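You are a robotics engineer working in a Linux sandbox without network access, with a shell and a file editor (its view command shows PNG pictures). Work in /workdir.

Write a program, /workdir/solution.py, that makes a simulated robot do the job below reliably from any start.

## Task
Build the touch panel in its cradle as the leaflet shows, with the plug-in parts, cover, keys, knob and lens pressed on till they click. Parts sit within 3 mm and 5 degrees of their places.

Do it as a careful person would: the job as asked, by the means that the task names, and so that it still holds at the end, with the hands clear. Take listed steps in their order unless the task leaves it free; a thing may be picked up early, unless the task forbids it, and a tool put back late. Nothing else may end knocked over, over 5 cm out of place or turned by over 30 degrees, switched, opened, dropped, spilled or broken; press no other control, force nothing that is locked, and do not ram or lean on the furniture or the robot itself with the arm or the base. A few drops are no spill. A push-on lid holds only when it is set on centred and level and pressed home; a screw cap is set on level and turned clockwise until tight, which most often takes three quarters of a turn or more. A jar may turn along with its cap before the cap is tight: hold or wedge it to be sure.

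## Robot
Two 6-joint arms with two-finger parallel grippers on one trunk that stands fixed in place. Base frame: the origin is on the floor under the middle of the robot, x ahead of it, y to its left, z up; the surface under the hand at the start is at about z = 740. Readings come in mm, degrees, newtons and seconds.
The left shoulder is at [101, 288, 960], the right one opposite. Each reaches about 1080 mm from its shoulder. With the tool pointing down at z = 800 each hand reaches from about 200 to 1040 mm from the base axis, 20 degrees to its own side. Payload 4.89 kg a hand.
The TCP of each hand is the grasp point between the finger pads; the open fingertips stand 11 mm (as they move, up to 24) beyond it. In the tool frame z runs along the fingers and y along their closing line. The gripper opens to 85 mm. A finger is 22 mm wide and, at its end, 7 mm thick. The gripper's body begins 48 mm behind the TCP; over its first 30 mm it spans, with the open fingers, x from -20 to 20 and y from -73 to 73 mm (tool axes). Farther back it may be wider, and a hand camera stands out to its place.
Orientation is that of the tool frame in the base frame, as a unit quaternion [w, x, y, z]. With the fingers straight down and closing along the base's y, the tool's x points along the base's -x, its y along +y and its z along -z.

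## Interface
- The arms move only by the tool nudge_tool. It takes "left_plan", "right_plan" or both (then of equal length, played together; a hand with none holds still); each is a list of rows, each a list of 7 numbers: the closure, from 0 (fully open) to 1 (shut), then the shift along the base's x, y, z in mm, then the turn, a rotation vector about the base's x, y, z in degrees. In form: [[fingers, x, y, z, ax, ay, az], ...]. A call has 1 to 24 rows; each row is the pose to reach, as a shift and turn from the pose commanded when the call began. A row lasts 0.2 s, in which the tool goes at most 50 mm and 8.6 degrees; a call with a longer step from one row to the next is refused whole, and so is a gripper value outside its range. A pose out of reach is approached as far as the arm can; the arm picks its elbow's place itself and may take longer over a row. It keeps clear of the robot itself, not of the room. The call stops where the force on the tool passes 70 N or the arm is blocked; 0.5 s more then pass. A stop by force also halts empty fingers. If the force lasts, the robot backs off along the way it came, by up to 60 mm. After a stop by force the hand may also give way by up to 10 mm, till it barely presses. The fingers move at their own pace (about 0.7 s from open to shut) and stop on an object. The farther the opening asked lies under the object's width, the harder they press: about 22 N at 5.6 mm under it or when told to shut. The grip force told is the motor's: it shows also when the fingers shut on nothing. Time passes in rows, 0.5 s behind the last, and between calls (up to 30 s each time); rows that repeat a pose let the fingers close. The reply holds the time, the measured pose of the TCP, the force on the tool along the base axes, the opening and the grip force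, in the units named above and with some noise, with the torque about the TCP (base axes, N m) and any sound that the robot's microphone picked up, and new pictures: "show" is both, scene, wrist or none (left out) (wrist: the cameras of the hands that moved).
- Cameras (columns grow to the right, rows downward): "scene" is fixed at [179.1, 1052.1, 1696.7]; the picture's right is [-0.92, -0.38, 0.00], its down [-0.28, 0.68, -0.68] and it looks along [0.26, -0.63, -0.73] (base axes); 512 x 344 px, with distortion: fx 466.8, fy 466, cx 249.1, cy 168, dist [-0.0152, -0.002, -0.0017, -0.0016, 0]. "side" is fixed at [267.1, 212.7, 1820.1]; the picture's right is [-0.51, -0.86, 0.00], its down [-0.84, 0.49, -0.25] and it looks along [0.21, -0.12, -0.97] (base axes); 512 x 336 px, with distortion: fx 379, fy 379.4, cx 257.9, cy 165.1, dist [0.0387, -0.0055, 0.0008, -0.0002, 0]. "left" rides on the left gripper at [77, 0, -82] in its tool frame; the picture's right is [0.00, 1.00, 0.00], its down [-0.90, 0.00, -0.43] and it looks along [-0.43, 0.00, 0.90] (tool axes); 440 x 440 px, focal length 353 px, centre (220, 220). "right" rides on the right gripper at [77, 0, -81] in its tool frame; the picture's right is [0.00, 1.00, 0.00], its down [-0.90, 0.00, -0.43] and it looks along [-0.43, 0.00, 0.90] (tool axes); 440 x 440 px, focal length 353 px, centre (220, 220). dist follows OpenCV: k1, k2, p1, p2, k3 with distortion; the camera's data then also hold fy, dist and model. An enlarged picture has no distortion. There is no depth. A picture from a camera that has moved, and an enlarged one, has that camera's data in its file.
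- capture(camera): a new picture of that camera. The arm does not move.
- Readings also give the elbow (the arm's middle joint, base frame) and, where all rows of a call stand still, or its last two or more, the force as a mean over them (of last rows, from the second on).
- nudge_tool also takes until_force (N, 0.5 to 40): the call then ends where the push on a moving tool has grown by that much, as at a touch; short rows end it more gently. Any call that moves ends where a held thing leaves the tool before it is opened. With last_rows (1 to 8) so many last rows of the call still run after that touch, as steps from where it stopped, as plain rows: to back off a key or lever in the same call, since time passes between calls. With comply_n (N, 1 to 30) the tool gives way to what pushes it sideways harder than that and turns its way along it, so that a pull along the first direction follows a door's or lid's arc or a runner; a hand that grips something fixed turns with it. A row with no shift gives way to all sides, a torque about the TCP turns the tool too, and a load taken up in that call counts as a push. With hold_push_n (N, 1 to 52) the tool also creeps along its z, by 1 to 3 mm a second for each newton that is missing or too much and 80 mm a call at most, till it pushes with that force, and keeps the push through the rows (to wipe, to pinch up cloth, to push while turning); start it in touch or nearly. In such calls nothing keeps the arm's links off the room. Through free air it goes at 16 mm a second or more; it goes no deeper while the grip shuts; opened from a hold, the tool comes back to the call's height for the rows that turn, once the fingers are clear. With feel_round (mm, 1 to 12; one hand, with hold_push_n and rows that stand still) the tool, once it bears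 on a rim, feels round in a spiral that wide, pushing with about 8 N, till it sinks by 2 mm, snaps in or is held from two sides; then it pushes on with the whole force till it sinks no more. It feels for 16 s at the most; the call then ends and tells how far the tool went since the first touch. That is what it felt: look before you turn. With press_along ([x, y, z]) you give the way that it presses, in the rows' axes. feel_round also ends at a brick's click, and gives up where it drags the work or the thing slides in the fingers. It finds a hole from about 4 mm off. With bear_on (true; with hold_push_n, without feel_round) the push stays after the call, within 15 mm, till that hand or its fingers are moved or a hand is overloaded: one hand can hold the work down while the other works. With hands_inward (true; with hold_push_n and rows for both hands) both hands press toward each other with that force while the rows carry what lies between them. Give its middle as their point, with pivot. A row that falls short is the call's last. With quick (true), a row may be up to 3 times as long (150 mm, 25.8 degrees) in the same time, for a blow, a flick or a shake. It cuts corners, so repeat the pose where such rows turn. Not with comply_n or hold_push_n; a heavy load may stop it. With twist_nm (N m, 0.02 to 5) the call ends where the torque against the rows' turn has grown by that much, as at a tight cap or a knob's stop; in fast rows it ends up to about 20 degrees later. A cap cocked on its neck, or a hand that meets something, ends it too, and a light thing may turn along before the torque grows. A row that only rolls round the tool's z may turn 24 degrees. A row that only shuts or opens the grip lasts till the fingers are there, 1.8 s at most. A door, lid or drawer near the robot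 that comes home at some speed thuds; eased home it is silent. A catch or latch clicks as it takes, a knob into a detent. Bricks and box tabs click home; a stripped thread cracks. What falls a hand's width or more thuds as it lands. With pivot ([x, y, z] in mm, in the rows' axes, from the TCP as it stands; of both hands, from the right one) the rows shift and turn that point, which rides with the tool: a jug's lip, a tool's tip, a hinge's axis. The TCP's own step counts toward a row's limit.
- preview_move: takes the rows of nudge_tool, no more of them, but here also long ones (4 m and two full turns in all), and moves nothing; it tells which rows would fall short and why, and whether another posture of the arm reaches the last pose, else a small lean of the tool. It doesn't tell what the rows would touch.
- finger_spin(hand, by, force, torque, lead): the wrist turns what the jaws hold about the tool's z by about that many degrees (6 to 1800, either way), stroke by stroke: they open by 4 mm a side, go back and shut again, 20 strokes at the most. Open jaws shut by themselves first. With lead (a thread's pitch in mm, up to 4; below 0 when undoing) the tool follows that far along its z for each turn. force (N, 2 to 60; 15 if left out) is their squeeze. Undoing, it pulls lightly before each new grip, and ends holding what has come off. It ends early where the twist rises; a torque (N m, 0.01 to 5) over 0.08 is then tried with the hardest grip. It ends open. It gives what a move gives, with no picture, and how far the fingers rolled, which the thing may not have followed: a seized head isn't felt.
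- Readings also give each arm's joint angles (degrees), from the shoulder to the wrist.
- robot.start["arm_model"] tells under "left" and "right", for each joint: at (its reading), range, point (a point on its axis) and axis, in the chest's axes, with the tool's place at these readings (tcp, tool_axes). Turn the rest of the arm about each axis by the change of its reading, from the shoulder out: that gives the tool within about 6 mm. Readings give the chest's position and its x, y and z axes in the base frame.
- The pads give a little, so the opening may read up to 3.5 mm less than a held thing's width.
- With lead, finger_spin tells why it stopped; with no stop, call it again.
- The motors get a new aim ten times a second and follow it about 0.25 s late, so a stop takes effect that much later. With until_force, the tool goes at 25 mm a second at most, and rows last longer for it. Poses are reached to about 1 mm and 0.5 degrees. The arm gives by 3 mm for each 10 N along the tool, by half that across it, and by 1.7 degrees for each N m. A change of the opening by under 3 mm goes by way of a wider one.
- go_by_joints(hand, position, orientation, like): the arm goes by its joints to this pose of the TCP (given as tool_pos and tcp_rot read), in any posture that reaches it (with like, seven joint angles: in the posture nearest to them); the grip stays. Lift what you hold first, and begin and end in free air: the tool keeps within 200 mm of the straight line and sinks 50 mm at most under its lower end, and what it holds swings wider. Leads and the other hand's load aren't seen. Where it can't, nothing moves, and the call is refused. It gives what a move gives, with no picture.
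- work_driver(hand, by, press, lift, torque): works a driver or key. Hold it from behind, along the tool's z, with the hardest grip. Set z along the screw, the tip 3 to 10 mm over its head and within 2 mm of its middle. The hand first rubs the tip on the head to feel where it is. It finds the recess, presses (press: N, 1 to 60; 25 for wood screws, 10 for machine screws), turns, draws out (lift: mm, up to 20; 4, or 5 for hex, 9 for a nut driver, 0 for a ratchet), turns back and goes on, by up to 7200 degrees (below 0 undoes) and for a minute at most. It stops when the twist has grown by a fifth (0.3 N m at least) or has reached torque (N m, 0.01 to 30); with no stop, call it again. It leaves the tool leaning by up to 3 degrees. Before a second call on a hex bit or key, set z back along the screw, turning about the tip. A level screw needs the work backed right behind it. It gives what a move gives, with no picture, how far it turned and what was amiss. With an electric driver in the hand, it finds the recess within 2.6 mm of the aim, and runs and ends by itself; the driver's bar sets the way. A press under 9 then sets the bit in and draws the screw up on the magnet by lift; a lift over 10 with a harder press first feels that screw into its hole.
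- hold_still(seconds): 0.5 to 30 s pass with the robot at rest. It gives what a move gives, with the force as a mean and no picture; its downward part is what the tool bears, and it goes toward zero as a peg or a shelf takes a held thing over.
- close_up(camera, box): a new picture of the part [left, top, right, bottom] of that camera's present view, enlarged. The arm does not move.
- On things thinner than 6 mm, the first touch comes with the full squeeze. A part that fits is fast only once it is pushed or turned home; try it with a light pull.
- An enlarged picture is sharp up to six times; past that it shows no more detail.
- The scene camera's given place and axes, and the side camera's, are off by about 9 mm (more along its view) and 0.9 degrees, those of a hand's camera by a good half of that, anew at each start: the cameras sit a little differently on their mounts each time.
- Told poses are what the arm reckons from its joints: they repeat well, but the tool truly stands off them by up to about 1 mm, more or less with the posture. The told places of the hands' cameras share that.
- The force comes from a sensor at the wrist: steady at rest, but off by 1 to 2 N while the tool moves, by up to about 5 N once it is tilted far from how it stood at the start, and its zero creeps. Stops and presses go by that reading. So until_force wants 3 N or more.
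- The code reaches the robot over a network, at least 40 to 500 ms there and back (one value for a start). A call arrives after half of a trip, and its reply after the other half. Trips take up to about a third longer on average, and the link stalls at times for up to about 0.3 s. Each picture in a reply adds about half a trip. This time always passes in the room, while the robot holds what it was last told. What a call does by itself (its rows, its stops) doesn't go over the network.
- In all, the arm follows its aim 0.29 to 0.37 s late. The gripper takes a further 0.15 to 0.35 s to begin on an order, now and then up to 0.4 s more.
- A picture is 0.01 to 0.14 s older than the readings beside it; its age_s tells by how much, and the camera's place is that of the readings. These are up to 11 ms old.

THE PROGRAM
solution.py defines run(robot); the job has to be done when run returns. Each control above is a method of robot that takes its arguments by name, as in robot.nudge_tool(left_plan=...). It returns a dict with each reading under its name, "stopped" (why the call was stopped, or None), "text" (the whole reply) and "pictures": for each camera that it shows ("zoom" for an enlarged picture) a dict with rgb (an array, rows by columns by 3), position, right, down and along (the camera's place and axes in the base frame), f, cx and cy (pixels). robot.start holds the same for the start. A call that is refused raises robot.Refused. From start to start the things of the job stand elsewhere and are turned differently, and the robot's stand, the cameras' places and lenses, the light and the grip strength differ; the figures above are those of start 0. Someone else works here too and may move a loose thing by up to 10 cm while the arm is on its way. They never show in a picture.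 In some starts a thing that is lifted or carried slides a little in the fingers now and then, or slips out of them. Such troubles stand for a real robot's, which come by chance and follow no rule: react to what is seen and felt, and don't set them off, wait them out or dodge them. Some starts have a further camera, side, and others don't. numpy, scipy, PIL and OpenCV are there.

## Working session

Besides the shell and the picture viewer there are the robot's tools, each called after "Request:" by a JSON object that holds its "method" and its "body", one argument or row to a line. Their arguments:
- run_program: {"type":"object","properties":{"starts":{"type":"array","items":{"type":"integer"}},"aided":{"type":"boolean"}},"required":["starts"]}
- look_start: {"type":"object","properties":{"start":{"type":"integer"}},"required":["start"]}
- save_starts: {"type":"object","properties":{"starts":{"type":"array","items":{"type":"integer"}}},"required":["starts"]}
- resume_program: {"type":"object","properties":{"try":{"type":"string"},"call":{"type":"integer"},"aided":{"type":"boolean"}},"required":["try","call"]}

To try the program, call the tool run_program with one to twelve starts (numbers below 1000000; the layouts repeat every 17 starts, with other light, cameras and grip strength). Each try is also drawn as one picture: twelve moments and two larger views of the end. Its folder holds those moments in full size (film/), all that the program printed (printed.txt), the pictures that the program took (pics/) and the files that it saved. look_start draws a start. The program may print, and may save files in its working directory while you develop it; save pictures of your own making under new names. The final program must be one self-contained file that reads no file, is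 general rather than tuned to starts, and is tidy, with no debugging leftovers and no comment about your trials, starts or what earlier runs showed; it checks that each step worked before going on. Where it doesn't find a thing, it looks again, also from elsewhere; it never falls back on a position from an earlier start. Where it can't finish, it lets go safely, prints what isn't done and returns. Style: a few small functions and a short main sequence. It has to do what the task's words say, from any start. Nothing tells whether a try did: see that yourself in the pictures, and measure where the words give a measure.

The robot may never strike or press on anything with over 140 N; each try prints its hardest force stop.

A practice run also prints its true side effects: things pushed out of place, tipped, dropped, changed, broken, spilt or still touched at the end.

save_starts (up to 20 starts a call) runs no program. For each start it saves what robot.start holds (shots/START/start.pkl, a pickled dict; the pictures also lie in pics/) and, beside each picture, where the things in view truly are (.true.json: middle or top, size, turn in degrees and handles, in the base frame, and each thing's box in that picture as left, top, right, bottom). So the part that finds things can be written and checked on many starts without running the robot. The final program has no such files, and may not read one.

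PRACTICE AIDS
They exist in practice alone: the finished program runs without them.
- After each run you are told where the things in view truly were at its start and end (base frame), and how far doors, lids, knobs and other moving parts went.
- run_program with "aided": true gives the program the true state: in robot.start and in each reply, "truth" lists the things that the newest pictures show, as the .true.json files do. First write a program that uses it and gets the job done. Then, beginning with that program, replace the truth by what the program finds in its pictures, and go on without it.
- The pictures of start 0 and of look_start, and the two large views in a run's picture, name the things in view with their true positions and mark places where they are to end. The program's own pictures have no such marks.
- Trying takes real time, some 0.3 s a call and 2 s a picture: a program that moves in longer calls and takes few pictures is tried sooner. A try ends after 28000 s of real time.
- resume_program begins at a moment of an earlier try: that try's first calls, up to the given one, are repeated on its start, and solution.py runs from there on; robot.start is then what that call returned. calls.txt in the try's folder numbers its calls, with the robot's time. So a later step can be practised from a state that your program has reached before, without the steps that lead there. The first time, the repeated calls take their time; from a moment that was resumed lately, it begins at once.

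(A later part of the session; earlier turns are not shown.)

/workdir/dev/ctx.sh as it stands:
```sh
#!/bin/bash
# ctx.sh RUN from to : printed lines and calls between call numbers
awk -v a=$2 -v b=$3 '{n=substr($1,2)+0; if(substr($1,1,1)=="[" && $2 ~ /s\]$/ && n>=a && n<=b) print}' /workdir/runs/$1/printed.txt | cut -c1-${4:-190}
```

```bash
cd /workdir; cat src/e_job.py
```

```text
# ---------------------------------------------------------------- the bench

TRAVEL = 135.0              # height of an empty hand over the bench between places
CLOSE_FIT = (1.5, 1, 1, 0.7, 0.5, 0.3, 0.3)     # how far edges are sought in close views, round by round
SURE = 2                    # the promise of a place where a part was last seen or left


def feel_cradle(hand, cradle):
    """The cradle's pose, with its height found by a touch of the fingertips."""
    place = min((cradle @ pose(*c * (50, 25)) for c in CORNERS), key=hand.distance)
    over = pose(*place[:2, 3], BENCH_Z + TRAVEL, az=yaw_of(hand.aim))
    hand.go(over, raised(over, 52 - TRAVEL), opening=20, rest=2)
    if not hand.push_down(32, 4, 1.5):
        raise Setback("the cradle wasn't felt")
    level = hand.at[2, 3] - tip_reach(hand.opening) - CRADLE.height
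    hand.go(over)
    return pose(*cradle[:2, 3], level, az=yaw_of(cradle))


def calibrate(hand, cradle):
    """Finds how the hand's camera truly sits, and where the cradle is for this hand."""
    views = [hand.view_from_above(raised(cradle, 10), height, None, hand.heading(cradle) + turn, slant)
             for turn, height, slant in ((0, 330, 15), (0, 210, 28), (-70, 230, 10), (-140, 260, 25),
                                         (70, 280, 30), (140, 220, 15))]
    cradle = snap(CRADLE.shape, views[:1], cradle, (15, 15, 10, 0, 0, 3))
    seen = [snap(CRADLE.shape, [v], cradle, (18, 18, 6, 0, 0, 2)) for v in views]
    seen = [fit(CRADLE.shape, [v], T, (5, 5, 5, 1, 1, 1)) for v, T in zip(views, seen)]
    good = [(v, T) for v, T in zip(views, seen) if support(CRADLE.shape, v, T) > 0.5]
    if len(good) < 4:
        raise Setback("the cradle doesn't show clearly")
    cradle = feel_cradle(hand, cradle)
    rough, before, x = cradle, hand.mount, np.zeros(12)
    for reach in (None, None, None, 2, 1.5, 1, 1, 0.7, 0.7):
        rows, misfits, weights = [], [], []
        for view, T in good:
            if reach:
                points, slopes, misfit, weight = edge_equations(CRADLE.shape, view, cradle, reach)
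            else:
                corners = np.repeat(outline(CRADLE.size, 10), 3, 0)
                points, slopes, weight = apply(cradle, corners), np.tile(np.eye(3), (4, 1)), np.ones(12)
                misfit = ((apply(view.camera @ inv(view.hand_at @ before) @ T, corners) - points) * slopes).sum(1)
            rows.append(np.c_[twist_rows(points, slopes, cradle), -twist_rows(points, slopes, view.camera)])
            misfits.append(misfit)
            weights.append(weight)
        x = improved(x, *map(np.concatenate, (rows, misfits, weights)),
                     (20, 20, 0, 0.03, 0.03, 3, 8, 8, 8, 1, 1, 1))
        cradle, hand.mount = rough @ pose(*x[:6]), before @ pose(*x[6:])
    hand.cradle = cradle
    log('calib', hand.name, x.round(2), cradle[:3, 3].round(2), [round(support(CRADLE.shape, v, cradle), 2) for v in views])


class Bench:
    """Both hands and what they have seen."""

    def __init__(self, robot):
        self.hands = [Hand(robot, "left"), Hand(robot, "right")]
        self.hand = self.hands[0]           # the one at work
        self.mishaps = Setback, robot.Refused
        self.views, self.surveys = [], 0
        self.leads = {}                     # for each kind, where to look for it
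        self.built = {CRADLE: np.eye(4)}    # poses of the parts put in, from the cradle
        self.done = []                      # the steps
        self.relief = CRADLE.shape.relief(pose())
        self.misses = []                    # hand poses in which this step's part wasn't caught
        self.unable = None                  # the hand that found no grasp of it
        self.set_downs = 0                  # how often it was set down again
        self.upset = {}                     # for each kind, where a part fell or was knocked
        self.vacant = None                  # where the part in hand lay on the bench

    def take(self, hand):
        """Gets the other hand out of this one's way."""
        for other in self.hands:
            if other is not hand:
                self.park(other)
        self.hand = hand
        return hand

    def park(self, hand):
        parked = pose(*hand.base + (330, hand.side * 270), BENCH_Z + 320, az=hand.side * 30)
        if norm(step_between(hand.aim, parked)) > 10:
            hand.go(parked)

    def host(self, step):
        return self.hand.cradle @ self.built[step.host]

    def target(self, step):
        return self.host(step) @ step.seat

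    @property
    def level(self):
        return self.hand.cradle[2, 3]

    def in_cradle(self, T):
        return (np.abs((inv(self.hand.cradle) @ T)[:2, 3]) < np.array(CRADLE.size) / 2 - 3).all()

    def loose(self, leads):
        return [s for s in leads if not self.in_cradle(s[1])]

    def seated(self, kind):
        return [self.target(step) for step in self.done if step.kind is kind]

    def headroom(self, points):
        """How high the points lie over the bench, the cradle and what is built in it."""
        x, y, z = np.moveaxis(apply(inv(self.hand.cradle), points), -1, 0)
        return z - map_coordinates(self.relief, [y + MAP_MIDDLE, x + MAP_MIDDLE], order=0)

    def level_with(self, points):
        return np.abs(self.headroom(points)) < 4.7

    def overlap(self, H, opening):
        """How deep the fingers of a hand at H would reach into these."""
        return max(0, -self.headroom(apply(H, fingers(opening).points)).min())

    def tick_off(self, step):
        self.done.append(step)
        self.relief = np.maximum(self.relief, step.kind.shape.relief(self.built[step.kind]))
        self.misses, self.unable, self.set_downs = [], None, 0

    def survey(self):
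        """Pictures the whole bench from above, each time from other places."""
        dx, dy = ((0, 0), (100, 130), (-50, -110))[self.surveys % 3]
        self.views, self.leads, self.surveys = [], {}, self.surveys + 1
        for hand, columns in zip(self.hands[::-1], ((-450, -170), (670, 390, 110))):
            self.take(hand)
            stops = [(590, y) for y in columns] + [(330, y) for y in columns[::-1]]
            views = []
            for x, y in stops:
                hand.move(pose(x + dx, y + dy, BENCH_Z + 320), opening=FULL_OPENING, rest=1)
                views.append(hand.look())
            hand.mat = bench_colour(np.concatenate([v.colours_ahead() for v in views]), hand.mat)
            self.views += views

    def candidates(self, kind):
        if kind not in self.leads:
            self.leads[kind] = self.loose(likely_places(kind, self.views))
        return self.leads[kind]

    def expect(self, kind, T):
        self.candidates(kind).insert(0, (SURE, T))

    def forget(self, kind, T):
        self.leads[kind] = [s for s in self.candidates(kind) if apart(s[1], T) > 15]

    def missing_clicks(self, steps):
        return sum(step.kind.clicks for step in steps) - sum(hand.clicks for hand in self.hands)


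def likely_places(kind, views):
    """Where the views show something like this kind of part, as (likeness, pose), the best first."""
    count = {SPACER: 7, RELAY: 3}.get(kind, 2)
    places = []
    for merit, T in sorted((s for v in views for s in sightings(kind, v, BENCH_Z, count)), key=lambda s: -s[0]):
        if merit > 0.2 and all(apart(T, U) > 15 for _, U in places):
            places.append((merit, T))
    log('leads', kind.name, [(round(m, 2), T[:2, 3].round().tolist()) for m, T in places[:7]])
    return places


def find_cradle(bench):
    bench.survey()
    merit, cradle = next(iter(likely_places(CRADLE, bench.views)), (0, None))
    if merit < 0.3:
        raise Setback("the cradle isn't in sight")
    label = np.array([(x, -71, 10) for x in range(-18, 19)])
    cradle = max((cradle, cradle @ pose(az=180)), key=lambda T: sum(
        v.sample(v.colours["white"], apply(T, label)).sum() for v in bench.views))
    for hand in bench.hands:
        calibrate(bench.take(hand), cradle)
        cradle = hand.cradle
    return True


# ---------------------------------------------------------------- finding a part

def lumps(bench, kind, views, place, reach, count=1, known=()):
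    """Round a place, the middles of lumps that views from several sides show as spots of the part's colour."""
    place = levelled(place, bench.level)
    grid = place[:3, 3] + np.moveaxis(np.mgrid[-reach:reach:2.5, -reach:reach:2.5, 5:90:2.5], 0, -1)
    colour = {TERMINAL: "vivid green", KNOB: "pure black"}.get(kind, kind.colour)   # unlike board and glass
    spots, seen = [], np.array([v.sample(v.colours["any"], grid) for v in views])
    for view in views:
        mask, size = np.float32(view.colours[colour]), view.scale(place) * (kind.radius + kind.height / 2)
        spots.append(view.sample(gaussian_filter(mask, size / 4) - gaussian_filter(mask, 0.75 * size), grid))
    merit = np.mean(spots, 0) + np.min(1 - seen + spots, 0) * seen.mean(0)
    merit *= np.interp(bench.headroom(grid), (0, 4, 20, 30), (0.5, 1, 1, 0.5))
    known = [kind.middle(T) for T in (*bench.seated(kind), *known)]
    for _ in range(count):
        for T in known:
            merit[norm(grid[:, :, 0, :2] - T[:2, 3]) < kind.radius + 4] = -1
        known.append(pose(*grid.reshape(-1, 3)[merit.argmax()]))
    return known[-count:]


def study(bench, kind, rough):
    """Looks from three sides at a part that may lie aslant; returns its likeness, its pose and the views."""
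    if kind.small:
        middle = pose(*kind.middle(rough)[:3, 3])
        views = bench.hand.views_round(middle, 210, 50, 30)
        guesses = [rough, *kind.lies(*lumps(bench, kind, views, middle, 25))]
    else:
        views = bench.hand.views_round(levelled(rough), 270, kind.radius + 45, 20)
        guesses = [raised(rough, 5) @ pose(ax=ax, ay=ay) for ax, ay in product((-10, 0, 10), (-7, 0, 7))]
    keep(what='study', kind=kind.name, rough=rough, relief=bench.relief, seated=bench.seated(kind))
    merit, T = best_pose(kind, views, guesses)
    if tilt_of(T) < (8 if kind.small else 1.5):
        T = raised(levelled(kind.middle(T)), -kind.height / 2)
    on_bench = kind.resting(T, bench.level)
    log('study', kind.name, round(merit, 2), show(T), round(T[2, 3] - on_bench[2, 3], 1))
    merit += 0.1 if kind is GLASS else -0.1 * kind.small
    return merit, on_bench if T[2, 3] < on_bench[2, 3] + 2 else T, views


def inspect(bench, kind, rough):
    """Looks closely where a part should lie; returns its likeness, its pose and the views."""
    if bench.in_cradle(rough) or kind.small and kind in bench.upset:
        return study(bench, kind, rough)
    height, radius, slant = (220, 70, 12) if kind.small else (270, kind.radius + 45, 18)
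    view = bench.hand.view_from_above(kind.middle(levelled(rough, bench.level)), height, radius, slant=slant)
    found = bench.loose(sightings(kind, view, bench.level))
    log('inspect', kind.name, [(round(m, 2), T[:2, 3].round(1).tolist()) for m, T in found])
    merit, T = max(found, key=lambda s: s[0] - apart(s[1], rough) / 400, default=(0, None))
    if merit > 0.2 and (merit < 0.75 or kind in (DISPLAY, GLASS, *bench.upset)):
        merit, T, views = study(bench, kind, T)
        return merit, T, [view, *views]
    return merit, T, [view]


def places_to_look(bench, step, empty):
    """The likeliest places of a part. If it isn't at the first, it was moved or fell, and is sought round there."""
    kind, target = step.kind, bench.target(step)
    leads = bench.candidates(kind)
    for count in range(10):
        if leads:
            leads.sort(key=lambda s: 0.15 * all(h.shortfall(s[1]) + h.shortfall(target) for h in bench.hands) - s[0])
            _, place = leads.pop(0)
            yield place
            if count == 0:
                views = bench.hand.views_round(levelled(place, bench.level), 380, None, 25)
                log('search', show(place))
                keep(what='search', kind=kind.name, rough=place, relief=bench.relief, seated=bench.seated(kind))
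                if kind.small and kind in bench.upset:
                    known = empty + [T for merit, T in leads if merit > 0.7]
                    yield from (raised(T, -kind.height / 2) for T in lumps(bench, kind, views, place, 260, 5, known))
                leads += bench.loose(likely_places(kind, views))


def find(bench, step):
    """A loose part for this step, seen from close by: its pose and the views of it."""
    kind, target, doubtful, empty = step.kind, bench.target(step), [], []
    for least in (0.65, 0.58, 0.54):
        tried = []
        for rough in places_to_look(bench, step, empty):
            if any(apart(rough, T) < 12 for T in tried):
                continue
            tried.append(rough)
            bench.take(min(bench.hands, key=lambda h: (
                h.shortfall(rough) + 150 * (h is bench.unable), max(h.distance(rough), h.distance(target)))))
            merit, T, views = inspect(bench, kind, rough)
            if merit > least:
                bench.expect(kind, T)
                return T, views
            if merit > 0.5:
                doubtful.append((1, T))
        empty += tried
        bench.survey()
        bench.candidates(kind).extend(doubtful)
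        if kind in bench.upset:
            bench.expect(kind, bench.upset[kind])
    raise DeadEnd("it isn't in sight")


# ---------------------------------------------------------------- choosing a grasp

@dataclass
class Grasp:
    cost: float
    at: np.ndarray          # the hand's pose on the part
    opening: float          # of its fingers as they come down
    load: Load
    place: np.ndarray       # where it takes the part


def hand_on(T, grip, flip=0, lean=0):
    """The hand's pose when it holds a part at T by this grip."""
    x, y, tips, yaw, width = grip
    return T @ pose(x, y, tips + 3, az=yaw + flip) @ pose(ay=lean) @ pose(z=tip_reach(width) - 3)


def fallen(T):
    return tilt_of(T) > 20


def tip_level(H, opening):
    return apply(H, outline((22, opening + 14), -tip_reach(opening)))[:, 2].min()


def kept_above(H, opening, level):
    return raised(H, max(0, level - tip_level(H, opening)))


def at_travel(T):
    return raised(T, BENCH_Z + TRAVEL - T[2, 3])


class Room:
    """The free room round a part: the points through which some view shows the bench or the part."""

    def __init__(self, bench, kind, T, views):
        self.cradle = bench.hand.cradle
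        self.masks = [(v, np.float32(v.colours["bench"] | v.silhouette(kind.shape, T, 2)))
                      for v in views + bench.views]

    def taken(self, points):
        in_build = (np.abs(apply(inv(self.cradle), points)) < (95, 65, 85)).all(-1)
        return np.maximum(1 - np.max([v.sample(mask, points) for v, mask in self.masks], 0), 0.9 * in_build)

    def crowding(self, H, opening):
        """How much of the fingers, the camera and the wrist would stand in taken room."""
        rows = (((-11, -5, 0, 5, 11), 2, 0, 1), ((-11, -5, 0, 5, 11), 7, 0, 1), ((-8, 0, 8), 13, 6, 1),
< truncated lines 320-416 >
..., places)])
        if found and found[-1].cost < 4 * (1 + bench.set_downs):
            break
    return min(found, key=lambda g: g.cost, default=None)


# ---------------------------------------------------------------- picking up and carrying

def over_top(hand, kind, T):
    """The hand's pose with its fingertips a little over the middle of a part's top."""
    top = levelled(kind.middle(T), kind.shape.heights(T).max() + tip_reach(0) + 8)
    return min((top @ pose(az=a) for a in (90, -90)), key=lambda H: abs(hand.twist(H)))


def rub(hand, kind, T, shifts):
    """Takes the fingertips lightly over a part's top, through the shifts; returns the height felt."""
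    top = over_top(hand, kind, T)
    hand.go(at_travel(top), raised(top, 20), opening=0 if kind.small else 25, rest=2)
    if not (hand.push_down(18, 4, 4) or hand.push_down(30, 4, 1.5)):
        raise Setback("its top wasn't felt")
    log('rub from', round(hand.at[2, 3] - top[2, 3] + 8, 1))
    hand.move(*[pose(*shift) @ hand.aim for shift in shifts], pace=4, hold_push_n=4)
    log('rub to', round(hand.at[2, 3] - top[2, 3] + 8, 1))
    felt = hand.at[2, 3] - tip_reach(hand.opening)
    hand.go(raised(hand.aim, 20), at_travel(hand.aim), pace=20)
    return felt


def drag_clear(bench, kind, T):
    """Draws a part by its top onto a bare patch, where it lies flat and free."""
    hand, top = bench.hand, over_top(bench.hand, kind, T)
    if bench.in_cradle(T):
        flat, distances = levelled(kind.middle(T), kind.shape.heights(T).min()), (12, 18, 25)
        bare = bench.level_with
    else:
        flat, distances = levelled(kind.middle(T), bench.level), (40, 60, 80, 100)
        view = hand.view_from_above(flat, 380, slant=22)
        bare = partial(view.sample, np.maximum(view.colours["bench"], 0.85 * view.silhouette(kind.shape, T, 2)))

    def merit(shift):
        way = [(bare(apply(flat, kind.patch(4)) + k * shift) > 0.5).mean() for k in (0.25, 0.5, 0.75)]
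        end = bare(apply(flat, kind.patch(24)) + shift).mean()
        downhill = 0 if fallen(T) else T[:3, 2] @ unit(shift)
        return sum(way) / 2 + end + downhill / 4 - norm(shift) / 3000 - hand.shortfall(pose(*shift) @ flat) / 300

    shifts = sorted(np.concatenate([outline(2 * d, 0) for d in distances]), key=merit, reverse=True)
    shift = next((s for s in shifts[:25] if hand.can_go(at_travel(top), top, pose(*s - 15 * UP) @ top)), None)
    if shift is None:
        raise Setback("it can't be drawn clear")
    log('DRAG', kind.name, shift.round(), round(merit(shift), 2))
    rub(hand, kind, T, [shift])
    bench.misses = []
    bench.forget(kind, T)
    bench.expect(kind, pose(*shift) @ flat)


def pick(bench, grasp):
    """Grips the part, if it still lies there, and looks how it sits in the fingers."""
    hand, at, load = bench.hand, grasp.at, grasp.load
    kind, T, hover = load.kind, at @ load.held, raised(at, 45)
    hand.go(at_travel(at), hover, opening=grasp.opening, rest=2)
    hand.settle(hover, 0.8)
    view = hand.look(kind.middle(T), kind.radius + 14)
    seen = fit(kind.shape, [view], T, (1, 1, 0.2, 0, 0, kind.angular), levelled(T))
    log('hover', step_between(T, seen).round(2), round(support(kind.shape, view, seen), 2), round(likeness(kind, view, seen), 2))
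    if support(kind.shape, view, seen) < 0.4 or apart(T, seen) > 2.5:
        raise Setback("it doesn't lie there any more")
    bench.misses.append(at)
    to_bench = tip_level(at, grasp.opening) < bench.level + 1.6
    if hand.push_down(hand.at[2, 3] - at[2, 3] + 3.5 * to_bench, 4, 4):
        log('touch', step_between(hand.at, at).round(1))
        hand.go(raised(hand.aim, 1.0))
        if hand.at[2, 3] - at[2, 3] > 3.5:
            raise Setback("something is in the way of the fingers")
    hand.set_opening(load.width - 12)
    log('gripped', hand.opening, load.width, step_between(hand.at, at).round(2))
    if not load.fills(hand.opening):
        bench.upset[kind] = T
        raise Setback("the fingers didn't close on it")
    bench.misses.pop()
    bench.forget(kind, T)
    x, _, z = (inv(hand.at) @ at)[:3, 3]
    view = hand.look(kind.middle(T), 30 if kind.small else 200)
    bench.vacant = fit(kind.shape, [view], hand.at @ pose(x, 0, z) @ load.held, (1, 1, 0, 0, 0, kind.angular / 2),
                       levelled(hand.at), reaches=CLOSE_FIT)
    hand.load = Load(kind, inv(hand.at) @ bench.vacant, hand.opening)
    log('ref', step_between(pose(x, 0, z) @ load.held, hand.load.held).round(2), round(support(kind.shape, view, bench.vacant), 2))


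def see_held(hand):
    """Looks whether the part has slid down or swung in the fingers; returns the view."""
    kind, gripped = hand.load.kind, hand.at @ hand.load.as_gripped
    view = hand.look(kind.middle(gripped), 30 if kind.small else 200)
    pinch = levelled(hand.at @ pose(z=5 - tip_reach(hand.opening)))
    spread = (0, 0.3, 2, 0, 0, 0) if kind.small else (0.5, 0.5, 3, 1, 5, 0.5)
    slid = snap(kind.shape, [view], raised(gripped, -3), (0, 0, 5, 0, 2 * spread[4], 0), pinch)
    stayed, slid = (fit(kind.shape, [view], T, spread, pinch, reaches=CLOSE_FIT) for T in (gripped, slid))
    log('held', [((step_between(hand.load.as_gripped, inv(hand.at) @ T)).round(1).tolist(), round(support(kind.shape, view, T), 2)) for T in (stayed, slid)])
    keep(what='held', kind=kind.name, held=hand.load.as_gripped)
    moved = support(kind.shape, view, slid) > support(kind.shape, view, stayed) + 0.06
    hand.load.held = inv(hand.at) @ (slid if moved else stayed)
    return view


def carry(bench, place):
    """Lifts the part just clear of all that stands on the bench, and takes it over the place."""
    hand, kind = bench.hand, bench.hand.load.kind
    clear = bench.level + (85 if COVER in bench.built else 70 if kind.small else 78)
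    T = hand.at @ hand.load.held
    lift = kind.resting(T, clear)[2, 3] - T[2, 3]
    hand.go(raised(hand.aim, min(lift, 12)), pace=6)
    hand.go(raised(hand.aim, max(lift - 12, 0)), pace=20)
    see_held(hand)
    hand.go(kind.resting(place, clear) @ inv(hand.load.held), pace=22, rest=1)
    see_held(hand)


def release(hand):
    """Opens the fingers a little and rises clear."""
    hand.load = None
    hand.set_opening(hand.opening + 7)
    hand.go(raised(hand.aim, 20), pace=8)
    hand.go(raised(hand.aim, max(0, BENCH_Z + TRAVEL - hand.aim[2, 3])))


def set_down(bench, place):
    hand, kind = bench.hand, bench.hand.load.kind
    carry(bench, place)
    goal = place @ inv(hand.load.held)
    if not hand.push_down(hand.at[2, 3] - goal[2, 3] - 6, 5, 5):
        hand.push_down(12, 4, 1)
    bench.expect(kind, place)
    bench.misses, bench.unable, bench.set_downs = [], None, bench.set_downs + 1
    release(hand)


# ---------------------------------------------------------------- putting in

def press_home(hand, step, goal):
    """Lowers the part onto its seat; tells if it clicked or, if it has no catch, went all the way."""
    clicks = hand.clicks
    if step.entry > 12:
        hand.push_down(step.entry, 5, 2.5)
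    for force in (5, 8, 12, 18) if step.kind.clicks else (5, 8):
        touched = hand.push_down(hand.at[2, 3] - goal[2, 3] + 4 + force / 2, force, 1.0)
        gap = hand.at[2, 3] - goal[2, 3]
        log('down', force, step_between(goal, hand.at).round(2), hand.clicks - clicks)
        if hand.clicks > clicks if step.kind.clicks else touched and gap < max(4, step.entry / 5):
            return True
        if force >= 8 and gap > 3.5:
            break
    hand.go(raised(hand.aim, 2), pace=1)
    return hand.clicks > clicks and hand.push_down(8, 4, 1.0)


def put_in(bench, step, place):
    """Lines the part up with its seat in one picture and lowers it, again if it catches."""
    hand, host = bench.hand, bench.host(step)
    on_host = [(s.kind.shape, bench.target(s)) for s in bench.done if s.host is step.host]
    carry(bench, place)
    for nudge in ((0, 0), (0, 0), (1.2, 0), (-1.2, 0), (0, 1.2), (0, -1.2)):
        hand.go(raised(place @ inv(hand.load.held), step.entry + 9), pace=12, rest=2)
        view = see_held(hand)
        others = [(step.kind.shape, hand.at @ hand.load.held), *on_host]
        seen = fit(step.host.shape, [view], host, (0.7, 0.7, 0.1, 0, 0, 0.1), place, others, CLOSE_FIT)
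        log('host', step_between(place, seen @ inv(host) @ place).round(2), round(support(step.host.shape, view, seen, others), 2), len(view.edges(step.host.shape, seen, others)[0]))
        goal = seen @ inv(host) @ place @ inv(hand.load.held) @ pose(*nudge)
        hand.settle(raised(goal, step.entry + 6))
        log('settled', step_between(goal, hand.at).round(2))
        if press_home(hand, step, goal):
            return release(hand)
    raise Setback("it doesn't go into its seat")


def seen_in_place(bench, step):
    """Looks at the seat, from several sides if need be; tells if the part sits right."""
    hand, kind, target = bench.hand, step.kind, bench.target(step)
    turn = 2 * kind.angular
    bench.built[kind] = inv(hand.cradle) @ target
    for side in (0, 70, -140):
        view = hand.view_from_above(kind.middle(target), 200 if kind.small else 260, kind.radius + 12,
                                    yaw_of(hand.aim) + side, 20)
        T = fit(kind.shape, [view], target, (2, 2, 2, 1, 1, turn))
        off = step_between(target, T)
        log('CHECK', kind.name, off.round(2), round(support(kind.shape, view, T), 2), round(likeness(kind, view, T), 2))
        keep(what='check', kind=kind.name, target=target)
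        shows = support(kind.shape, view, T) + likeness(kind, view, T) > 0.85
        if shows and norm(off[:2]) < 2 and abs(off[2]) < 3 and norm(off[3:]) < 2.5:
            bench.built[kind] = inv(hand.cradle) @ fit(kind.shape, [view], target, (2, 2, 0, 0, 0, turn))
            return True
    return False


def sits_right(bench, step):
    """Checks a part in its seat. The glass has low guides: a small spiral drops it in where it rides on one."""
    if step.kind is GLASS:
        target = bench.target(step)
        spiral = np.concatenate([outline(d, 0)[::2] for d in (7.5, 3.5, 1.5)])
        if abs(rub(bench.hand, GLASS, target, spiral) - GLASS.shape.heights(target).max()) > 1.8:
            return False
    return seen_in_place(bench, step) or step.kind.clicks


def secure(bench, steps):
    """Presses the parts again, if one was heard to come loose, till it clicks back."""
    hand = bench.hand
    closed = steps[-1].host is COVER or steps[-1].kind is COVER
    exposed = [s for s in steps if s.kind.clicks and (s.host is not BOARD) == closed]
    for lift, step in product((0, 4), sorted(exposed[::-1], key=lambda s: s.kind is not COVER)):
        if bench.missing_clicks(steps) <= 0:
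            break
        log('SECURE', step.kind.name, lift)
        grip = step.kind.grips[0]
        at = min((hand_on(bench.target(step), grip, flip) for flip in (0, 180)), key=lambda H: abs(hand.twist(H)))
        hand.go(at_travel(at), raised(at, 16), opening=grip[4] + 8, rest=2)
        hand.settle(raised(at, 16))
        hand.push_down(14, 4, 3)
        hand.set_opening(grip[4] - 12)
        hand.go(raised(hand.aim, lift), pace=1)
        press_home(hand, step, raised(at, 2))
        release(hand)
    if bench.missing_clicks(steps) > 0:
        raise DeadEnd("something came loose and doesn't click back")
    return True


# ---------------------------------------------------------------- the job

def hemmed_in(bench, kind, T, grasp):
    """Tells if a part has to be drawn clear before the fingers can get a hold of it."""
    if bench.in_cradle(T):
        return kind.small and (bench.overlap(grasp.at, grasp.opening) > 2 or len(bench.misses) > 1)
    if kind in (DISPLAY, GLASS):
        return grasp.cost > 3.5 or tip_level(inv(grasp.load.held), grasp.load.width) > kind.height - 3.6
    return kind.small and grasp.cost > 5 and len(bench.misses) % 3 == 2


def fell_in(bench, step):
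    """Tells if a part that was last held near its seat sits in it now."""
    target = bench.target(step)
    near = any(promise == SURE and bench.in_cradle(T) and apart(T, target) < 50
               for promise, T in bench.candidates(step.kind))
    return near and bench.missing_clicks(bench.done + [step]) <= 0 and sits_right(bench, step)


def build(bench, step):
    """Finds a part and puts it in, or else makes it easier to take; tells if it is in."""
    if fell_in(bench, step):
        return True
    kind = step.kind
    T, views = find(bench, step)
    target = bench.target(step)
    spins = range(0, 360, max(int(kind.symmetry), 180 if step.host is COVER else 90))
    direct = choose_grasp(bench, kind, T, views, [target @ pose(az=a) for a in spins if not fallen(T)])
    grasp = direct or grasp_to_bench(bench, kind, T, views)
    if grasp is None:
        bench.unable = bench.hand
        raise Setback("no grasp of it is in reach")
    if hemmed_in(bench, kind, T, grasp):
        drag_clear(bench, kind, T)
        return False
    pick(bench, grasp)
    if not direct:
        set_down(bench, grasp.place)
        return False
    put_in(bench, step, grasp.place)
    if not sits_right(bench, step):
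        bench.expect(kind, grasp.place)
        raise Setback("it doesn't sit right")
    return True


def let_go(bench):
    """Puts back what the hand still holds, or notes where it fell, and leaves the hand open and clear."""
    hand = bench.hand
    if hand.load:
        with suppress(*bench.mishaps):
            hand.go(hand.aim, rest=3)
            return set_down(bench, bench.vacant)
    if hand.load:
        log('LOST', hand.load.kind.name, show(hand.at @ hand.load.held), hand.opening)
        kind = hand.load.kind
        T = kind.middle(hand.at @ hand.load.held)
        bench.upset[kind] = levelled(T, bench.level + 30 * bench.in_cradle(T))
        bench.expect(kind, bench.upset[kind])
    with suppress(*bench.mishaps):
        release(hand)


def persist(bench, action, *arguments):
    """Repeats an action till it tells that it is done."""
    reason = "it can't be brought in reach"
    for _ in range(15):
        try:
            if action(bench, *arguments):
                return
        except bench.mishaps as mishap:
            log('SETBACK', mishap)
            reason = mishap
            let_go(bench)
    raise DeadEnd(reason)


def run(robot):
    bench = Bench(robot)
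    try:
        persist(bench, find_cradle)
        for step in STEPS:
            log('=====', step.kind.name)
            persist(bench, build, step)
            persist(bench, secure, bench.done + [step])
            bench.tick_off(step)
        print("The touch panel is built.")
    except DeadEnd as reason:
        left = [step.kind.name for step in STEPS[len(bench.done):]]
        print(f"Stopped at the {left[0]}: {reason}. Not done: {', '.join(left)}.")
    log('RESULT', len(STEPS) - len(bench.done), bench.missing_clicks(bench.done))
    for hand in bench.hands:
        with suppress(*bench.mishaps):
            bench.park(hand)
```

```bash
cd /workdir; sed -n 315,420p src/e_job.py; cat src/z_dev.py src/x_fall.py
```

```text
        return np.maximum(1 - np.max([v.sample(mask, points) for v, mask in self.masks], 0), 0.9 * in_build)

    def crowding(self, H, opening):
        """How much of the fingers, the camera and the wrist would stand in taken room."""
        rows = (((-11, -5, 0, 5, 11), 2, 0, 1), ((-11, -5, 0, 5, 11), 7, 0, 1), ((-8, 0, 8), 13, 6, 1),
                ((-15, 15), 4, 0, 0.3), ((-13, -5, 5, 13), 18, 6, 0.2), ((-17, 0, 17), 31, 38, 0.3),
                ((-22, 22), -8, 40, 0.6), ((-22, 22), 4, 34, 0.6), ((-20, 20), 16, 34, 0.4),
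                ((-100,), 10, 75, 0.7), ((-80, -100), 0, 100, 0.5), ((-38, 38), 10, 100, 0.5),
                ((-45, 45), 20, 165, 0.7), ((-55, 55), 30, 230, 1), ((-55, 55), 30, 300, 1))
        probes = np.array([(x, side * (opening / 2 + y), z - tip_reach(opening), weight)
                           for side in (-1, 1) for xs, y, z, weight in rows for x in xs])
        points = apply(H, probes[:, :3])
        return (self.taken(points) * probes[:, 3] * (points[:, 2] < BENCH_Z + 150)).sum()


def holds(bench, kind, T, play):
    """The ways to take a part: a cost, the grip, the part's pose as its like, and the hand's on that."""
    ways = [(0.2 * rank, grip, T @ pose(az=turn), pose())
            for turn in np.arange(0, 360, kind.symmetry) for rank, grip in enumerate(kind.grips)]
    if kind.small and fallen(T):    # by its ends
        ways += [(1, (0, 0, -3, 0, kind.height), T, pose(z=kind.height / 2, ax=a)) for a in (90, -90)]
    leans = range(-175, 180, 10) if fallen(T) else (0, 12, -12, 25, -25, 38, -38)
    for (cost, grip, part, frame), flip, lean in product(ways, (0,) if kind.small else (0, 180), leans):
        H = hand_on(frame, grip, flip, lean)
        if bench.hand.may_lean(part @ H):
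            if bench.in_cradle(T):
                H = H @ pose(min((0, 3, -3, 6, -6), key=lambda x: abs(x) / 4 + sum(
                    bench.overlap(part @ H @ pose(x + error), grip[4] + play) for error in (-1, 1))))
            yield cost + (8 * abs((part @ H)[2, 1]) if fallen(T) else abs(lean) / 5), grip, part, H


def strain(hand, H):
    """How awkward a pose of the hand is for its arm."""
    twist, beyond = abs(hand.twist(H)), hand.shortfall(H @ WRIST)
    return np.inf if twist > 168 or beyond > 25 else (twist / 150) ** 2 + beyond / 8 + 2 * (1 - H[2, 2]) ** 2


def grasps(bench, kind, T, room, places):
    """Each way to take a part to each of the places, with the fingertips clear at both ends."""
    hand, ground = bench.hand, kind.shape.heights(T).min() if kind.small else bench.level
    play, wariness = (7, 0.1) if bench.in_cradle(T) else (10, 1)    # in the cradle its relief tells more than views
    for (cost, (*_, tips, _, width), part, H), place in product(holds(bench, kind, T, play), places):
        to_seat, opening = bench.in_cradle(place), width + play
        if not hand.may_lean(place @ H) or to_seat and fallen(place @ H):
            continue
        there = kept_above(place @ H, width, place[2, 3] + tips if to_seat else bench.level + min(tips, 1.5))
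        at = kept_above(part @ inv(place) @ there, opening, ground + 0.6)
        cost += strain(hand, at) + strain(hand, there) + abs(wrap(yaw_of(at) - yaw_of(there))) / 400
        if np.isfinite(cost):
            overlap = bench.overlap(at, opening)
            at = raised(at, min(overlap, kind.height / 4))
            cost += wariness * room.crowding(at, opening) + overlap ** 2 / 4
            cost += sum(2 + (apart(at, M) < 5) for M in bench.misses
                        if apart(at, M) < 35 and abs(wrap(yaw_of(at) - yaw_of(M), 180)) < 20)
            if not to_seat:
                patch = apply(levelled(kind.middle(place), bench.level), kind.patch(6))
                cost += room.crowding(there, opening) + 40 * room.taken(patch).mean()
            yield Grasp(cost, at, opening, Load(kind, inv(at) @ part, width), place)


def choose_grasp(bench, kind, T, views, places):
    """The freest grasp that the arm can take to one of the places, or None."""
    options, refused = list(grasps(bench, kind, T, Room(bench, kind, T, views), places)), []
    while options and len(refused) < 30:
        options.sort(key=lambda g: g.cost + 0.3 * sum(g.at[:3, 2] @ H[:3, 2] > 0.995 for H in refused))
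        grasp = options.pop(0)
        at, there = grasp.at, grasp.place @ inv(grasp.load.held)
        if bench.hand.can_go(at_travel(at), at, at_travel(at), at_travel(there), there):
            log('grasp', bench.hand.name, round(grasp.cost, 2), show(at), show(there), grasp.load.width, len(refused))
            return grasp
        refused.append(at)
    return None


def free_spots(bench, kind, near):
    """Some bare spots of the bench round a place, and the view of them."""
    view = bench.hand.view_from_above(near, 380, slant=22)
    rings = np.concatenate([outline(2 * r, 0) for r in np.geomspace(6, kind.radius + 70, 14)])
    spots = [pose(x, y) @ near for x, y in product(range(-150, 151, 10), repeat=2)]
    merit = view.sample(view.colours["bench"], np.array([apply(P, rings) for P in spots])).mean(1)
    merit -= [apart(P, near) / 3000 + bench.hand.shortfall(P) / 100 for P in spots]
    chosen = []
    for index in np.argsort(-merit):
        if len(chosen) < 4 and all(apart(spots[index], P) > 45 for P in chosen):
            chosen.append(spots[index])
    return chosen, view


def grasp_to_bench(bench, kind, T, views):
    """A grasp that sets a fallen part more upright, or else takes it to where both hands reach."""
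    between = pose(bench.hand.cradle[0, 3] - 100, 0, bench.level)
    as_it_lies = [pose(*-T[:3, 3]) @ T if fallen(T) else pose()]
    plans = [(between, as_it_lies)]
    if fallen(T):
        righted = [pose(ax=90) @ pose(az=a) for a in (0, 90, 180, 270)] if tilt_of(T) > 110 else [pose()]
        plans.insert(0, (pose(*T[:2, 3], bench.level), righted))
    found = []
    for near, attitudes in plans:
        spots, view = free_spots(bench, kind, near)
        places = [kind.resting(spot @ pose(az=yaw) @ A @ pose(z=-kind.height / 2), bench.level)
                  for spot, yaw, A in product(spots, range(0, 360, 30), attitudes)]
        found += filter(None, [choose_grasp(bench, kind, T, views + [view], places)])
        if found and found[-1].cost < 4 * (1 + bench.set_downs):
            break
    return min(found, key=lambda g: g.cost, default=None)

import time as _time, traceback as _tb, pickle as _pk
np.set_printoptions(suppress=True, linewidth=200, legacy='1.25')
_S = dict(n=0, t=0.0, views={})
_E = []
def log(*a):
    print(f"[{_S['n']} {_S['t']:.0f}s]", *a, flush=True)
    if a[0] in ('SETBACK', 'LOST', 'SECURE', 'RESULT', 'real'): _E.append(f"[{_S['n']}] " + ' '.join(map(str, a))[:90])
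def show(T): return f"({T[0,3]:.1f} {T[1,3]:.1f} {T[2,3]:.1f} yaw {yaw_of(T):.1f} tilt {tilt_of(T):.1f})"
class _Spy:
    def __init__(s, robot): s._r = robot; s.start = robot.start; s.Refused = robot.Refused; s.f = open('calls_full.txt', 'w')
    def __getattr__(s, name):
        def call(**k):
            r = getattr(s._r, name)(**k); _S['n'] += 1; _S['t'] = r.get('t', _S['t'])
            if r.get('truth'): _S['truth'] = r['truth']; _S['views'].setdefault('truth', {})[_S['n']] = r['truth']
            h = 'left' if 'left_plan' in k else 'right'
            extra = [l for l in r['text'].split('\n') if not l.startswith(('left_', 'right_', 'chest', 't:', 'left joints', 'right joints', 'stops so far'))]
            last = np.round(k[h + '_plan'][-1], 2).tolist() if h + '_plan' in k else ''
            print(_S['n'], _S['t'], name, h if last else '', len(k.get(h + '_plan', [])), last, {a: b for a, b in k.items() if 'plan' not in a}, '->', *([r.get(h + x) for x in ('_tool_pos', '_force', '_grip_width', '_gripper_force')] if 't' in r else []), extra, file=s.f, flush=True)
            for l in extra:
                if name == 'nudge_tool' and 'as much as was asked' not in l: log('   >>', l[:150])
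            return r
        return call
_init = View.__init__
def _vinit(self, hand, picture):
    _init(self, hand, picture); self.n = _S['n']
    _S['views'][_S['n']] = dict(hand=hand.name, at=hand.at, opening=hand.opening, mount=hand.mount, mat=hand.mat, cradle=hand.cradle, position=picture['position'], f=picture['f'])
View.__init__ = _vinit
def keep(**k): _S['views'].setdefault('keep', []).append(dict(n=_S['n'], **k))
_run = run
def run(robot):
    t0 = _time.time()
    try: _run(_Spy(robot))
    except Exception: print(_tb.format_exc()); log('RESULT', 'CRASH', _tb.format_exc().split('\n')[-2])
    _pk.dump(_S['views'], open('meta.pkl', 'wb'))
    log('real', round(_time.time() - t0), 'cpu', round(_time.process_time()))
    print('=' * 2000 + '\n' + '\n'.join(_E[-12:]))
def _things():
    t = _S.get('truth', [])
    return t['things'] if isinstance(t, dict) else t
_carry = carry
_X = dict(armed=False, kind=None)
def carry(bench, place):
    hand, kind = bench.hand, bench.hand.load.kind
    if not (_X['armed'] and bench.in_cradle(place)): return _carry(bench, place)
    _X['armed'] = False; rng = _X['rng']
    spot = hand.cradle @ pose(rng.uniform(-95, 95), rng.uniform(-65, 65))
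    if rng.random() < 0.25: spot = pose(*rng.uniform(-6, 6, 2)) @ place
    a = rng.uniform(0, 360); d = pose(az=a)[:3, 0] * 22
    _carry(bench, pose(*(spot[:2, 3] - place[:2, 3] - d[:2])) @ place @ pose(az=rng.uniform(-15, 15)))
    log('DROP', kind.name, (inv(hand.cradle) @ spot)[:2, 3].round())
    hand.move(pose(*2.8 * d) @ hand.aim, pace=22, opening=hand.opening + 10)
_study = study
def study(bench, kind, rough):
    out = _study(bench, kind, rough)
    log('truth', [(t['centre'], t['tilt']) for t in _things() if t['name'] == kind.name and all(norm(U[:2, 3] - t['centre'][:2]) > 3 for U in bench.seated(kind)) and norm(bench.hand.cradle[:2, 3] - t['centre'][:2]) < 260])
    return out
def _run(robot):
    bench = Bench(robot)
    persist(bench, find_cradle)
    _X['rng'] = np.random.default_rng(int(bench.hand.cradle[0, 3] * 100))
    res = []
    for step in STEPS:
        log('=====', step.kind.name); n = _S['n']
        armed = _X['armed'] = step.kind.small and _X['rng'].random() < {BUZZER: 0.8, KNOB: 0.8, SPACER: 0.35, LENS: 0.6, TERMINAL: 0.6}.get(step.kind, 0.35)
        try:
            persist(bench, build, step)
            persist(bench, secure, bench.done + [step])
            bench.tick_off(step); ok = ''
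        except DeadEnd as why:
            log('FAILED', step.kind.name, why); ok = ' FAIL'
            bench.misses, bench.unable, bench.set_downs = [], None, 0
            if not step.kind.small: res.append(step.kind.name + ok); break
        if armed or ok: res.append(f"{step.kind.name[:4]} {_S['n'] - n}{ok}")
    for hand in bench.hands: bench.park(hand)
    _E[:] = [', '.join(res)]
```

```bash
cd /workdir; python3 dev/ep.py 024 | cut -c1-260 | head -90; cat dev/c2.sh; ls runs/024_start6 | head; free -g
```

```text
12 termin @218 . R S255:0.49/90(90,z768) ......... R .. S412:0.51/91(90,z768) .... R ...... FAIL
12 knob @1309 . R ............. <the right hand didn't get> . R ......... R ..... <the right hand didn't get> . R <the left hand didn't get t> . R .. <the left hand didn't get t> . R <the left hand didn't get t> . R ........ <the left hand didn't get t> <the l
13 buzzer @145 . R S179:0.45/107(0,z769) .............. R ............. R .............. FAIL
13 termin @687 S701:0.34/93(117,z771) R S721:0.30/101(117,z771) .... S791:0.49/114(117,z771) R ...... S892:0.53/114(117,z771) R ... S942:0.34/83(117,z771) .. FAIL
14 termin @338 . R S372:0.62/90(90,z768) ......... R ..... S553:0.64/90(90,z768) .. R ..... S665:0.60/89(90,z768) . FAIL
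3 buzzer @137 . R S171:0.50/79(0,z769) ............. R ............... R ............. FAIL
8 relay @573 S587:0.97/179(?) gl5 gl4 S618:0.91/0(5,z769) gl3 <the left hand didn't get t> LOST S650:0.90/93(90,z784) gl5 <in the way of> S673:0.89/93(90,z784) gl7 <in the way of> S696:0.88/92(90,z784) gl9 DRAG S719:0.82/94(90,z784) gl5 <in the way of> S742:0.
8 spacer @1682 . R S1716:0.75/63(0,z771) gl6 gl9 S1748:0.86/0(180,z751) gl0 <it doesn't go into its sea> S1833:0.87/0(180,z751) gl0 <it doesn't go into its sea> S1914:0.87/0(180,z751) gl0 <it doesn't go into its sea> S2005:0.86/0(180,z751) gl0 <it doesn't go i
9 knob @2017 . R ............... R ............... R ............ <the left hand didn't get t> <the right hand can't look> <the left hand didn't get t> . R .......... R ............. FAIL
#!/bin/bash
/workdir/dev/ctx.sh $1 $2 $3 400 | grep -v "leads\|down 5\|poses" | sed -E 's/ +/ /g; s/ [0-9]+s\]/]/; s/, (-?0\.0, ){2}-?0\.0\]/]/g; s/, /,/g' | cut -c1-${4:-140}
calls.txt
calls_full.txt
film
film.png
pics
printed.txt
solution.py
               total        used        free      shared  buff/cache   available
Mem:               3           0           3           0           0           3
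Swap:              0           0           0
```

```bash
cd /workdir; tail -8 runs/024_start6/printed.txt | cut -c1-250; tail -3 runs/024_start6/calls_full.txt | cut -c1-250; ls -la --time-style=full-iso runs/024_start6 | head; echo; for r in runs/024_*; do echo $r $(grep -a ' real ' $r/printed.txt | head -1); done; for r in runs/022_*; do echo $r $(grep -a ' real ' $r/printed.txt | head -1); done
```

```text
[982 2001s] held [([0.0, 0.2, 0.0, -0.0, -0.0, 0.0], 0.86), ([0.0, 0.3, 0.0, -0.0, -0.0, 0.0], 0.85)]
[982 2001s] DROP yellow key cap [ 29. -58.]
[983 2003s] SETBACK it slipped in the fingers
[984 2005s] LOST yellow key cap (551.2 -18.2 825.0 yaw 81.8 tilt 0.2) 25.6
[998 2033s] poses yellow key cap [(3.5, 0.15, 178, 1), (3.3, 0.14, 89, -1), (2.8, 0.12, 92, -1), (2.6, 0.11, 54, -1), (2.5, 0.11, 90, -1), (2.4, 0.11, 90, 1)]
[998 2033s] study yellow key cap 0.15 (529.8 -20.5 822.8 yaw -179.1 tilt 177.7) 66.5
[998 2033s] truth [([522.0, 31.0, 748.0], 180)]
[1008 2070s] search (551.2 -18.2 770.2 yaw 81.8 tilt 0.0)
1006 2064.0 preview_move left 2 [0.0, 86.59, -150.4, 0.0, 0.0, 0.0, 120.0] {} -> ['every row is in reach']
1007 2069.6 nudge_tool left 18 [0.0, 86.59, -150.4, 0.0, 0.0, 0.0, 120.0] {} -> [550.4, -117.6, 1037.5] [0.8, 0.7, -0.2] 84.8 0.1 []
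1008 2069.6 capture  0  {'camera': 'left'} -> ['taken']
total 1608
drwxr-xr-x  4 agent agent    4096 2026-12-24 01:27:29.209248682 +0000 .
drwxr-xr-x 94 agent agent    4096 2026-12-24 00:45:03.177363022 +0000 ..
-rw-r--r--  1 agent agent   23273 1970-01-01 00:00:00.000000000 +0000 calls.txt
-rw-r--r--  1 agent agent  127405 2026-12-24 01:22:14.497262816 +0000 calls_full.txt
drwxr-xr-x  2 agent agent    4096 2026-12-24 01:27:24.317248902 +0000 film
-rw-r--r--  1 agent agent 1332395 1970-01-01 00:00:00.000000000 +0000 film.png
drwxr-xr-x  2 agent agent   20480 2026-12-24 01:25:32.221253936 +0000 pics
-rw-r--r--  1 agent agent   31956 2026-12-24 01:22:14.497262816 +0000 printed.txt
-rw-r--r--  1 agent agent   78388 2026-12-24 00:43:49.713348176 +0000 solution.py

runs/024_start1 [1126 2599s] real 3276 cpu 474
runs/024_start11 [1034 2290s] real 2715 cpu 336
runs/024_start12 [2806 6738s] real 7905 cpu 1497
runs/024_start13 [1837 4505s] real 5711 cpu 1010
runs/024_start14 [1456 3651s] real 4739 cpu 757
runs/024_start16 [1308 3132s] real 4470 cpu 843
runs/024_start3 [1699 3883s] real 4726 cpu 751
runs/024_start6
runs/024_start8 [4587 8517s] real 11790 cpu 1027
runs/024_start9 [2884 7536s] real 8619 cpu 1766
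runs/022_start102 [647 1156s] real 1190 cpu 162
runs/022_start103 [640 977s] real 1101 cpu 133
runs/022_start104 [656 1092s] real 1170 cpu 135
runs/022_start105 [696 1273s] real 1246 cpu 150
runs/022_start106 [632 911s] real 1067 cpu 130
runs/022_start107 [347 744s] real 1029 cpu 227
runs/022_start108 [857 1414s] real 1442 cpu 241
runs/022_start109 [727 1431s] real 1302 cpu 152
runs/022_start110 [708 1358s] real 1302 cpu 165
runs/022_start111 [655 1111s] real 1169 cpu 148
runs/022_start112 [638 1092s] real 1144 cpu 133
runs/022_start113 [680 1095s] real 1174 cpu 151
```

```bash
cd /workdir; grep -an "=====\|FAILED" runs/024_start3/printed.txt | cut -c1-80 | head -30; grep -a "SETBACK\|>>" runs/024_start12/printed.txt | cut -c1-200 | tail -40
```

```text
4:[67 106s] ===== back shell
18:[96 157s] ===== circuit board
32:[122 197s] ===== buzzer
182:[737 1513s] FAILED buzzer it isn't in sight
183:[737 1513s] ===== terminal block
198:[763 1558s] ===== relay
213:[788 1600s] ===== relay
227:[812 1632s] ===== spacer
241:[840 1673s] ===== spacer
254:[866 1713s] ===== spacer
314:[1035 2141s] ===== spacer
368:[1194 2577s] ===== display carrier
382:[1219 2645s] ===== display module
400:[1258 2746s] ===== cover glass
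522:[1698 3873s] FAILED cover glass it isn't in sight
524:============================================================================
[138 230s] SETBACK it slipped in the fingers
[198 373s]    >> heard: snap
[219 407s] SETBACK it slipped in the fingers
[586 1437s]    >> heard: snap
[612 1472s]    >> heard: snap
[910 2146s]    >> heard: snap
[937 2210s]    >> heard: snap
[1056 2316s] SETBACK no grasp of it is in reach
[1084 2397s]    >> heard: snap
[1126 2459s] SETBACK it slipped in the fingers
[1235 2776s]    >> heard: snap
[1263 2829s]    >> heard: snap
[1289 2876s]    >> heard: snap
[1310 2911s] SETBACK it slipped in the fingers
[1311 2913s]    >> heard: thud
[1472 3412s]    >> stopped in row 10 (right hand): the force on the tool passed its limit at 78 N (the readings are from after the stop); the commanded pose is now the m
[1472 3412s] SETBACK the right hand didn't get there (stopped in row 10 (right hand): the force on the tool passed its limit at 78 N (the readings are from after the stop); the commanded pose is now t
[1671 3967s]    >> stopped in row 15 (right hand): the force on the tool passed its limit at 70 N (the readings are from after the stop); the commanded pose is now the m
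[1671 3967s] SETBACK the right hand didn't get there (stopped in row 15 (right hand): the force on the tool passed its limit at 70 N (the readings are from after the stop); the commanded pose is now t
[1705 4048s]    >> stopped in row 17 (left hand): the force on the tool passed its limit at 77 N (the readings are from after the stop); the commanded pose is now the me
[1705 4048s] SETBACK the left hand didn't get there (stopped in row 17 (left hand): the force on the tool passed its limit at 77 N (the readings are from after the stop); the commanded pose is now the
[1758 4186s] SETBACK the left hand didn't get there (fell short)
[1792 4260s] SETBACK the left hand didn't get there (fell short)
[1900 4578s]    >> stopped in row 16 (left hand): the force on the tool passed its limit at 70 N (the readings are from after the stop); the commanded pose is now the me
[1900 4578s] SETBACK the left hand didn't get there (stopped in row 16 (left hand): the force on the tool passed its limit at 70 N (the readings are from after the stop); the commanded pose is now the
[1905 4585s]    >> stopped in row 3 (left hand): the force on the tool passed its limit at 87 N (the readings are from after the stop); the commanded pose is now the mea
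[1905 4585s] SETBACK the left hand didn't get there (stopped in row 3 (left hand): the force on the tool passed its limit at 87 N (the readings are from after the stop); the commanded pose is now the 
[1947 4665s]    >> stopped in row 2 (right hand): the force on the tool passed its limit at 96 N (the readings are from after the stop); the commanded pose is now the me
[1947 4665s] SETBACK the right hand didn't get there (stopped in row 2 (right hand): the force on the tool passed its limit at 96 N (the readings are from after the stop); the commanded pose is now th
[2118 5090s] SETBACK the left hand can't look at [ 199. -420.]
[2189 5227s] SETBACK the left hand can't look at [ 139. -439.]
[2377 5584s] SETBACK the left hand can't look at [ 198. -385.]
[2416 5664s]    >> stopped in row 11 (right hand): the force on the tool passed its limit at 72 N (the readings are from after the stop); the commanded pose is now the m
[2416 5664s] SETBACK the right hand didn't get there (stopped in row 11 (right hand): the force on the tool passed its limit at 72 N (the readings are from after the stop); the commanded pose is now t
[2565 6071s] SETBACK the left hand didn't get there (fell short)
[2802 6730s]    >> stopped in row 17 (left hand): the force on the tool passed its limit at 75 N (the readings are from after the stop); the commanded pose is now the me
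[2802 6730s] SETBACK the left hand didn't get there (stopped in row 17 (left hand): the force on the tool passed its limit at 75 N (the readings are from after the stop); the commanded pose is now the
```

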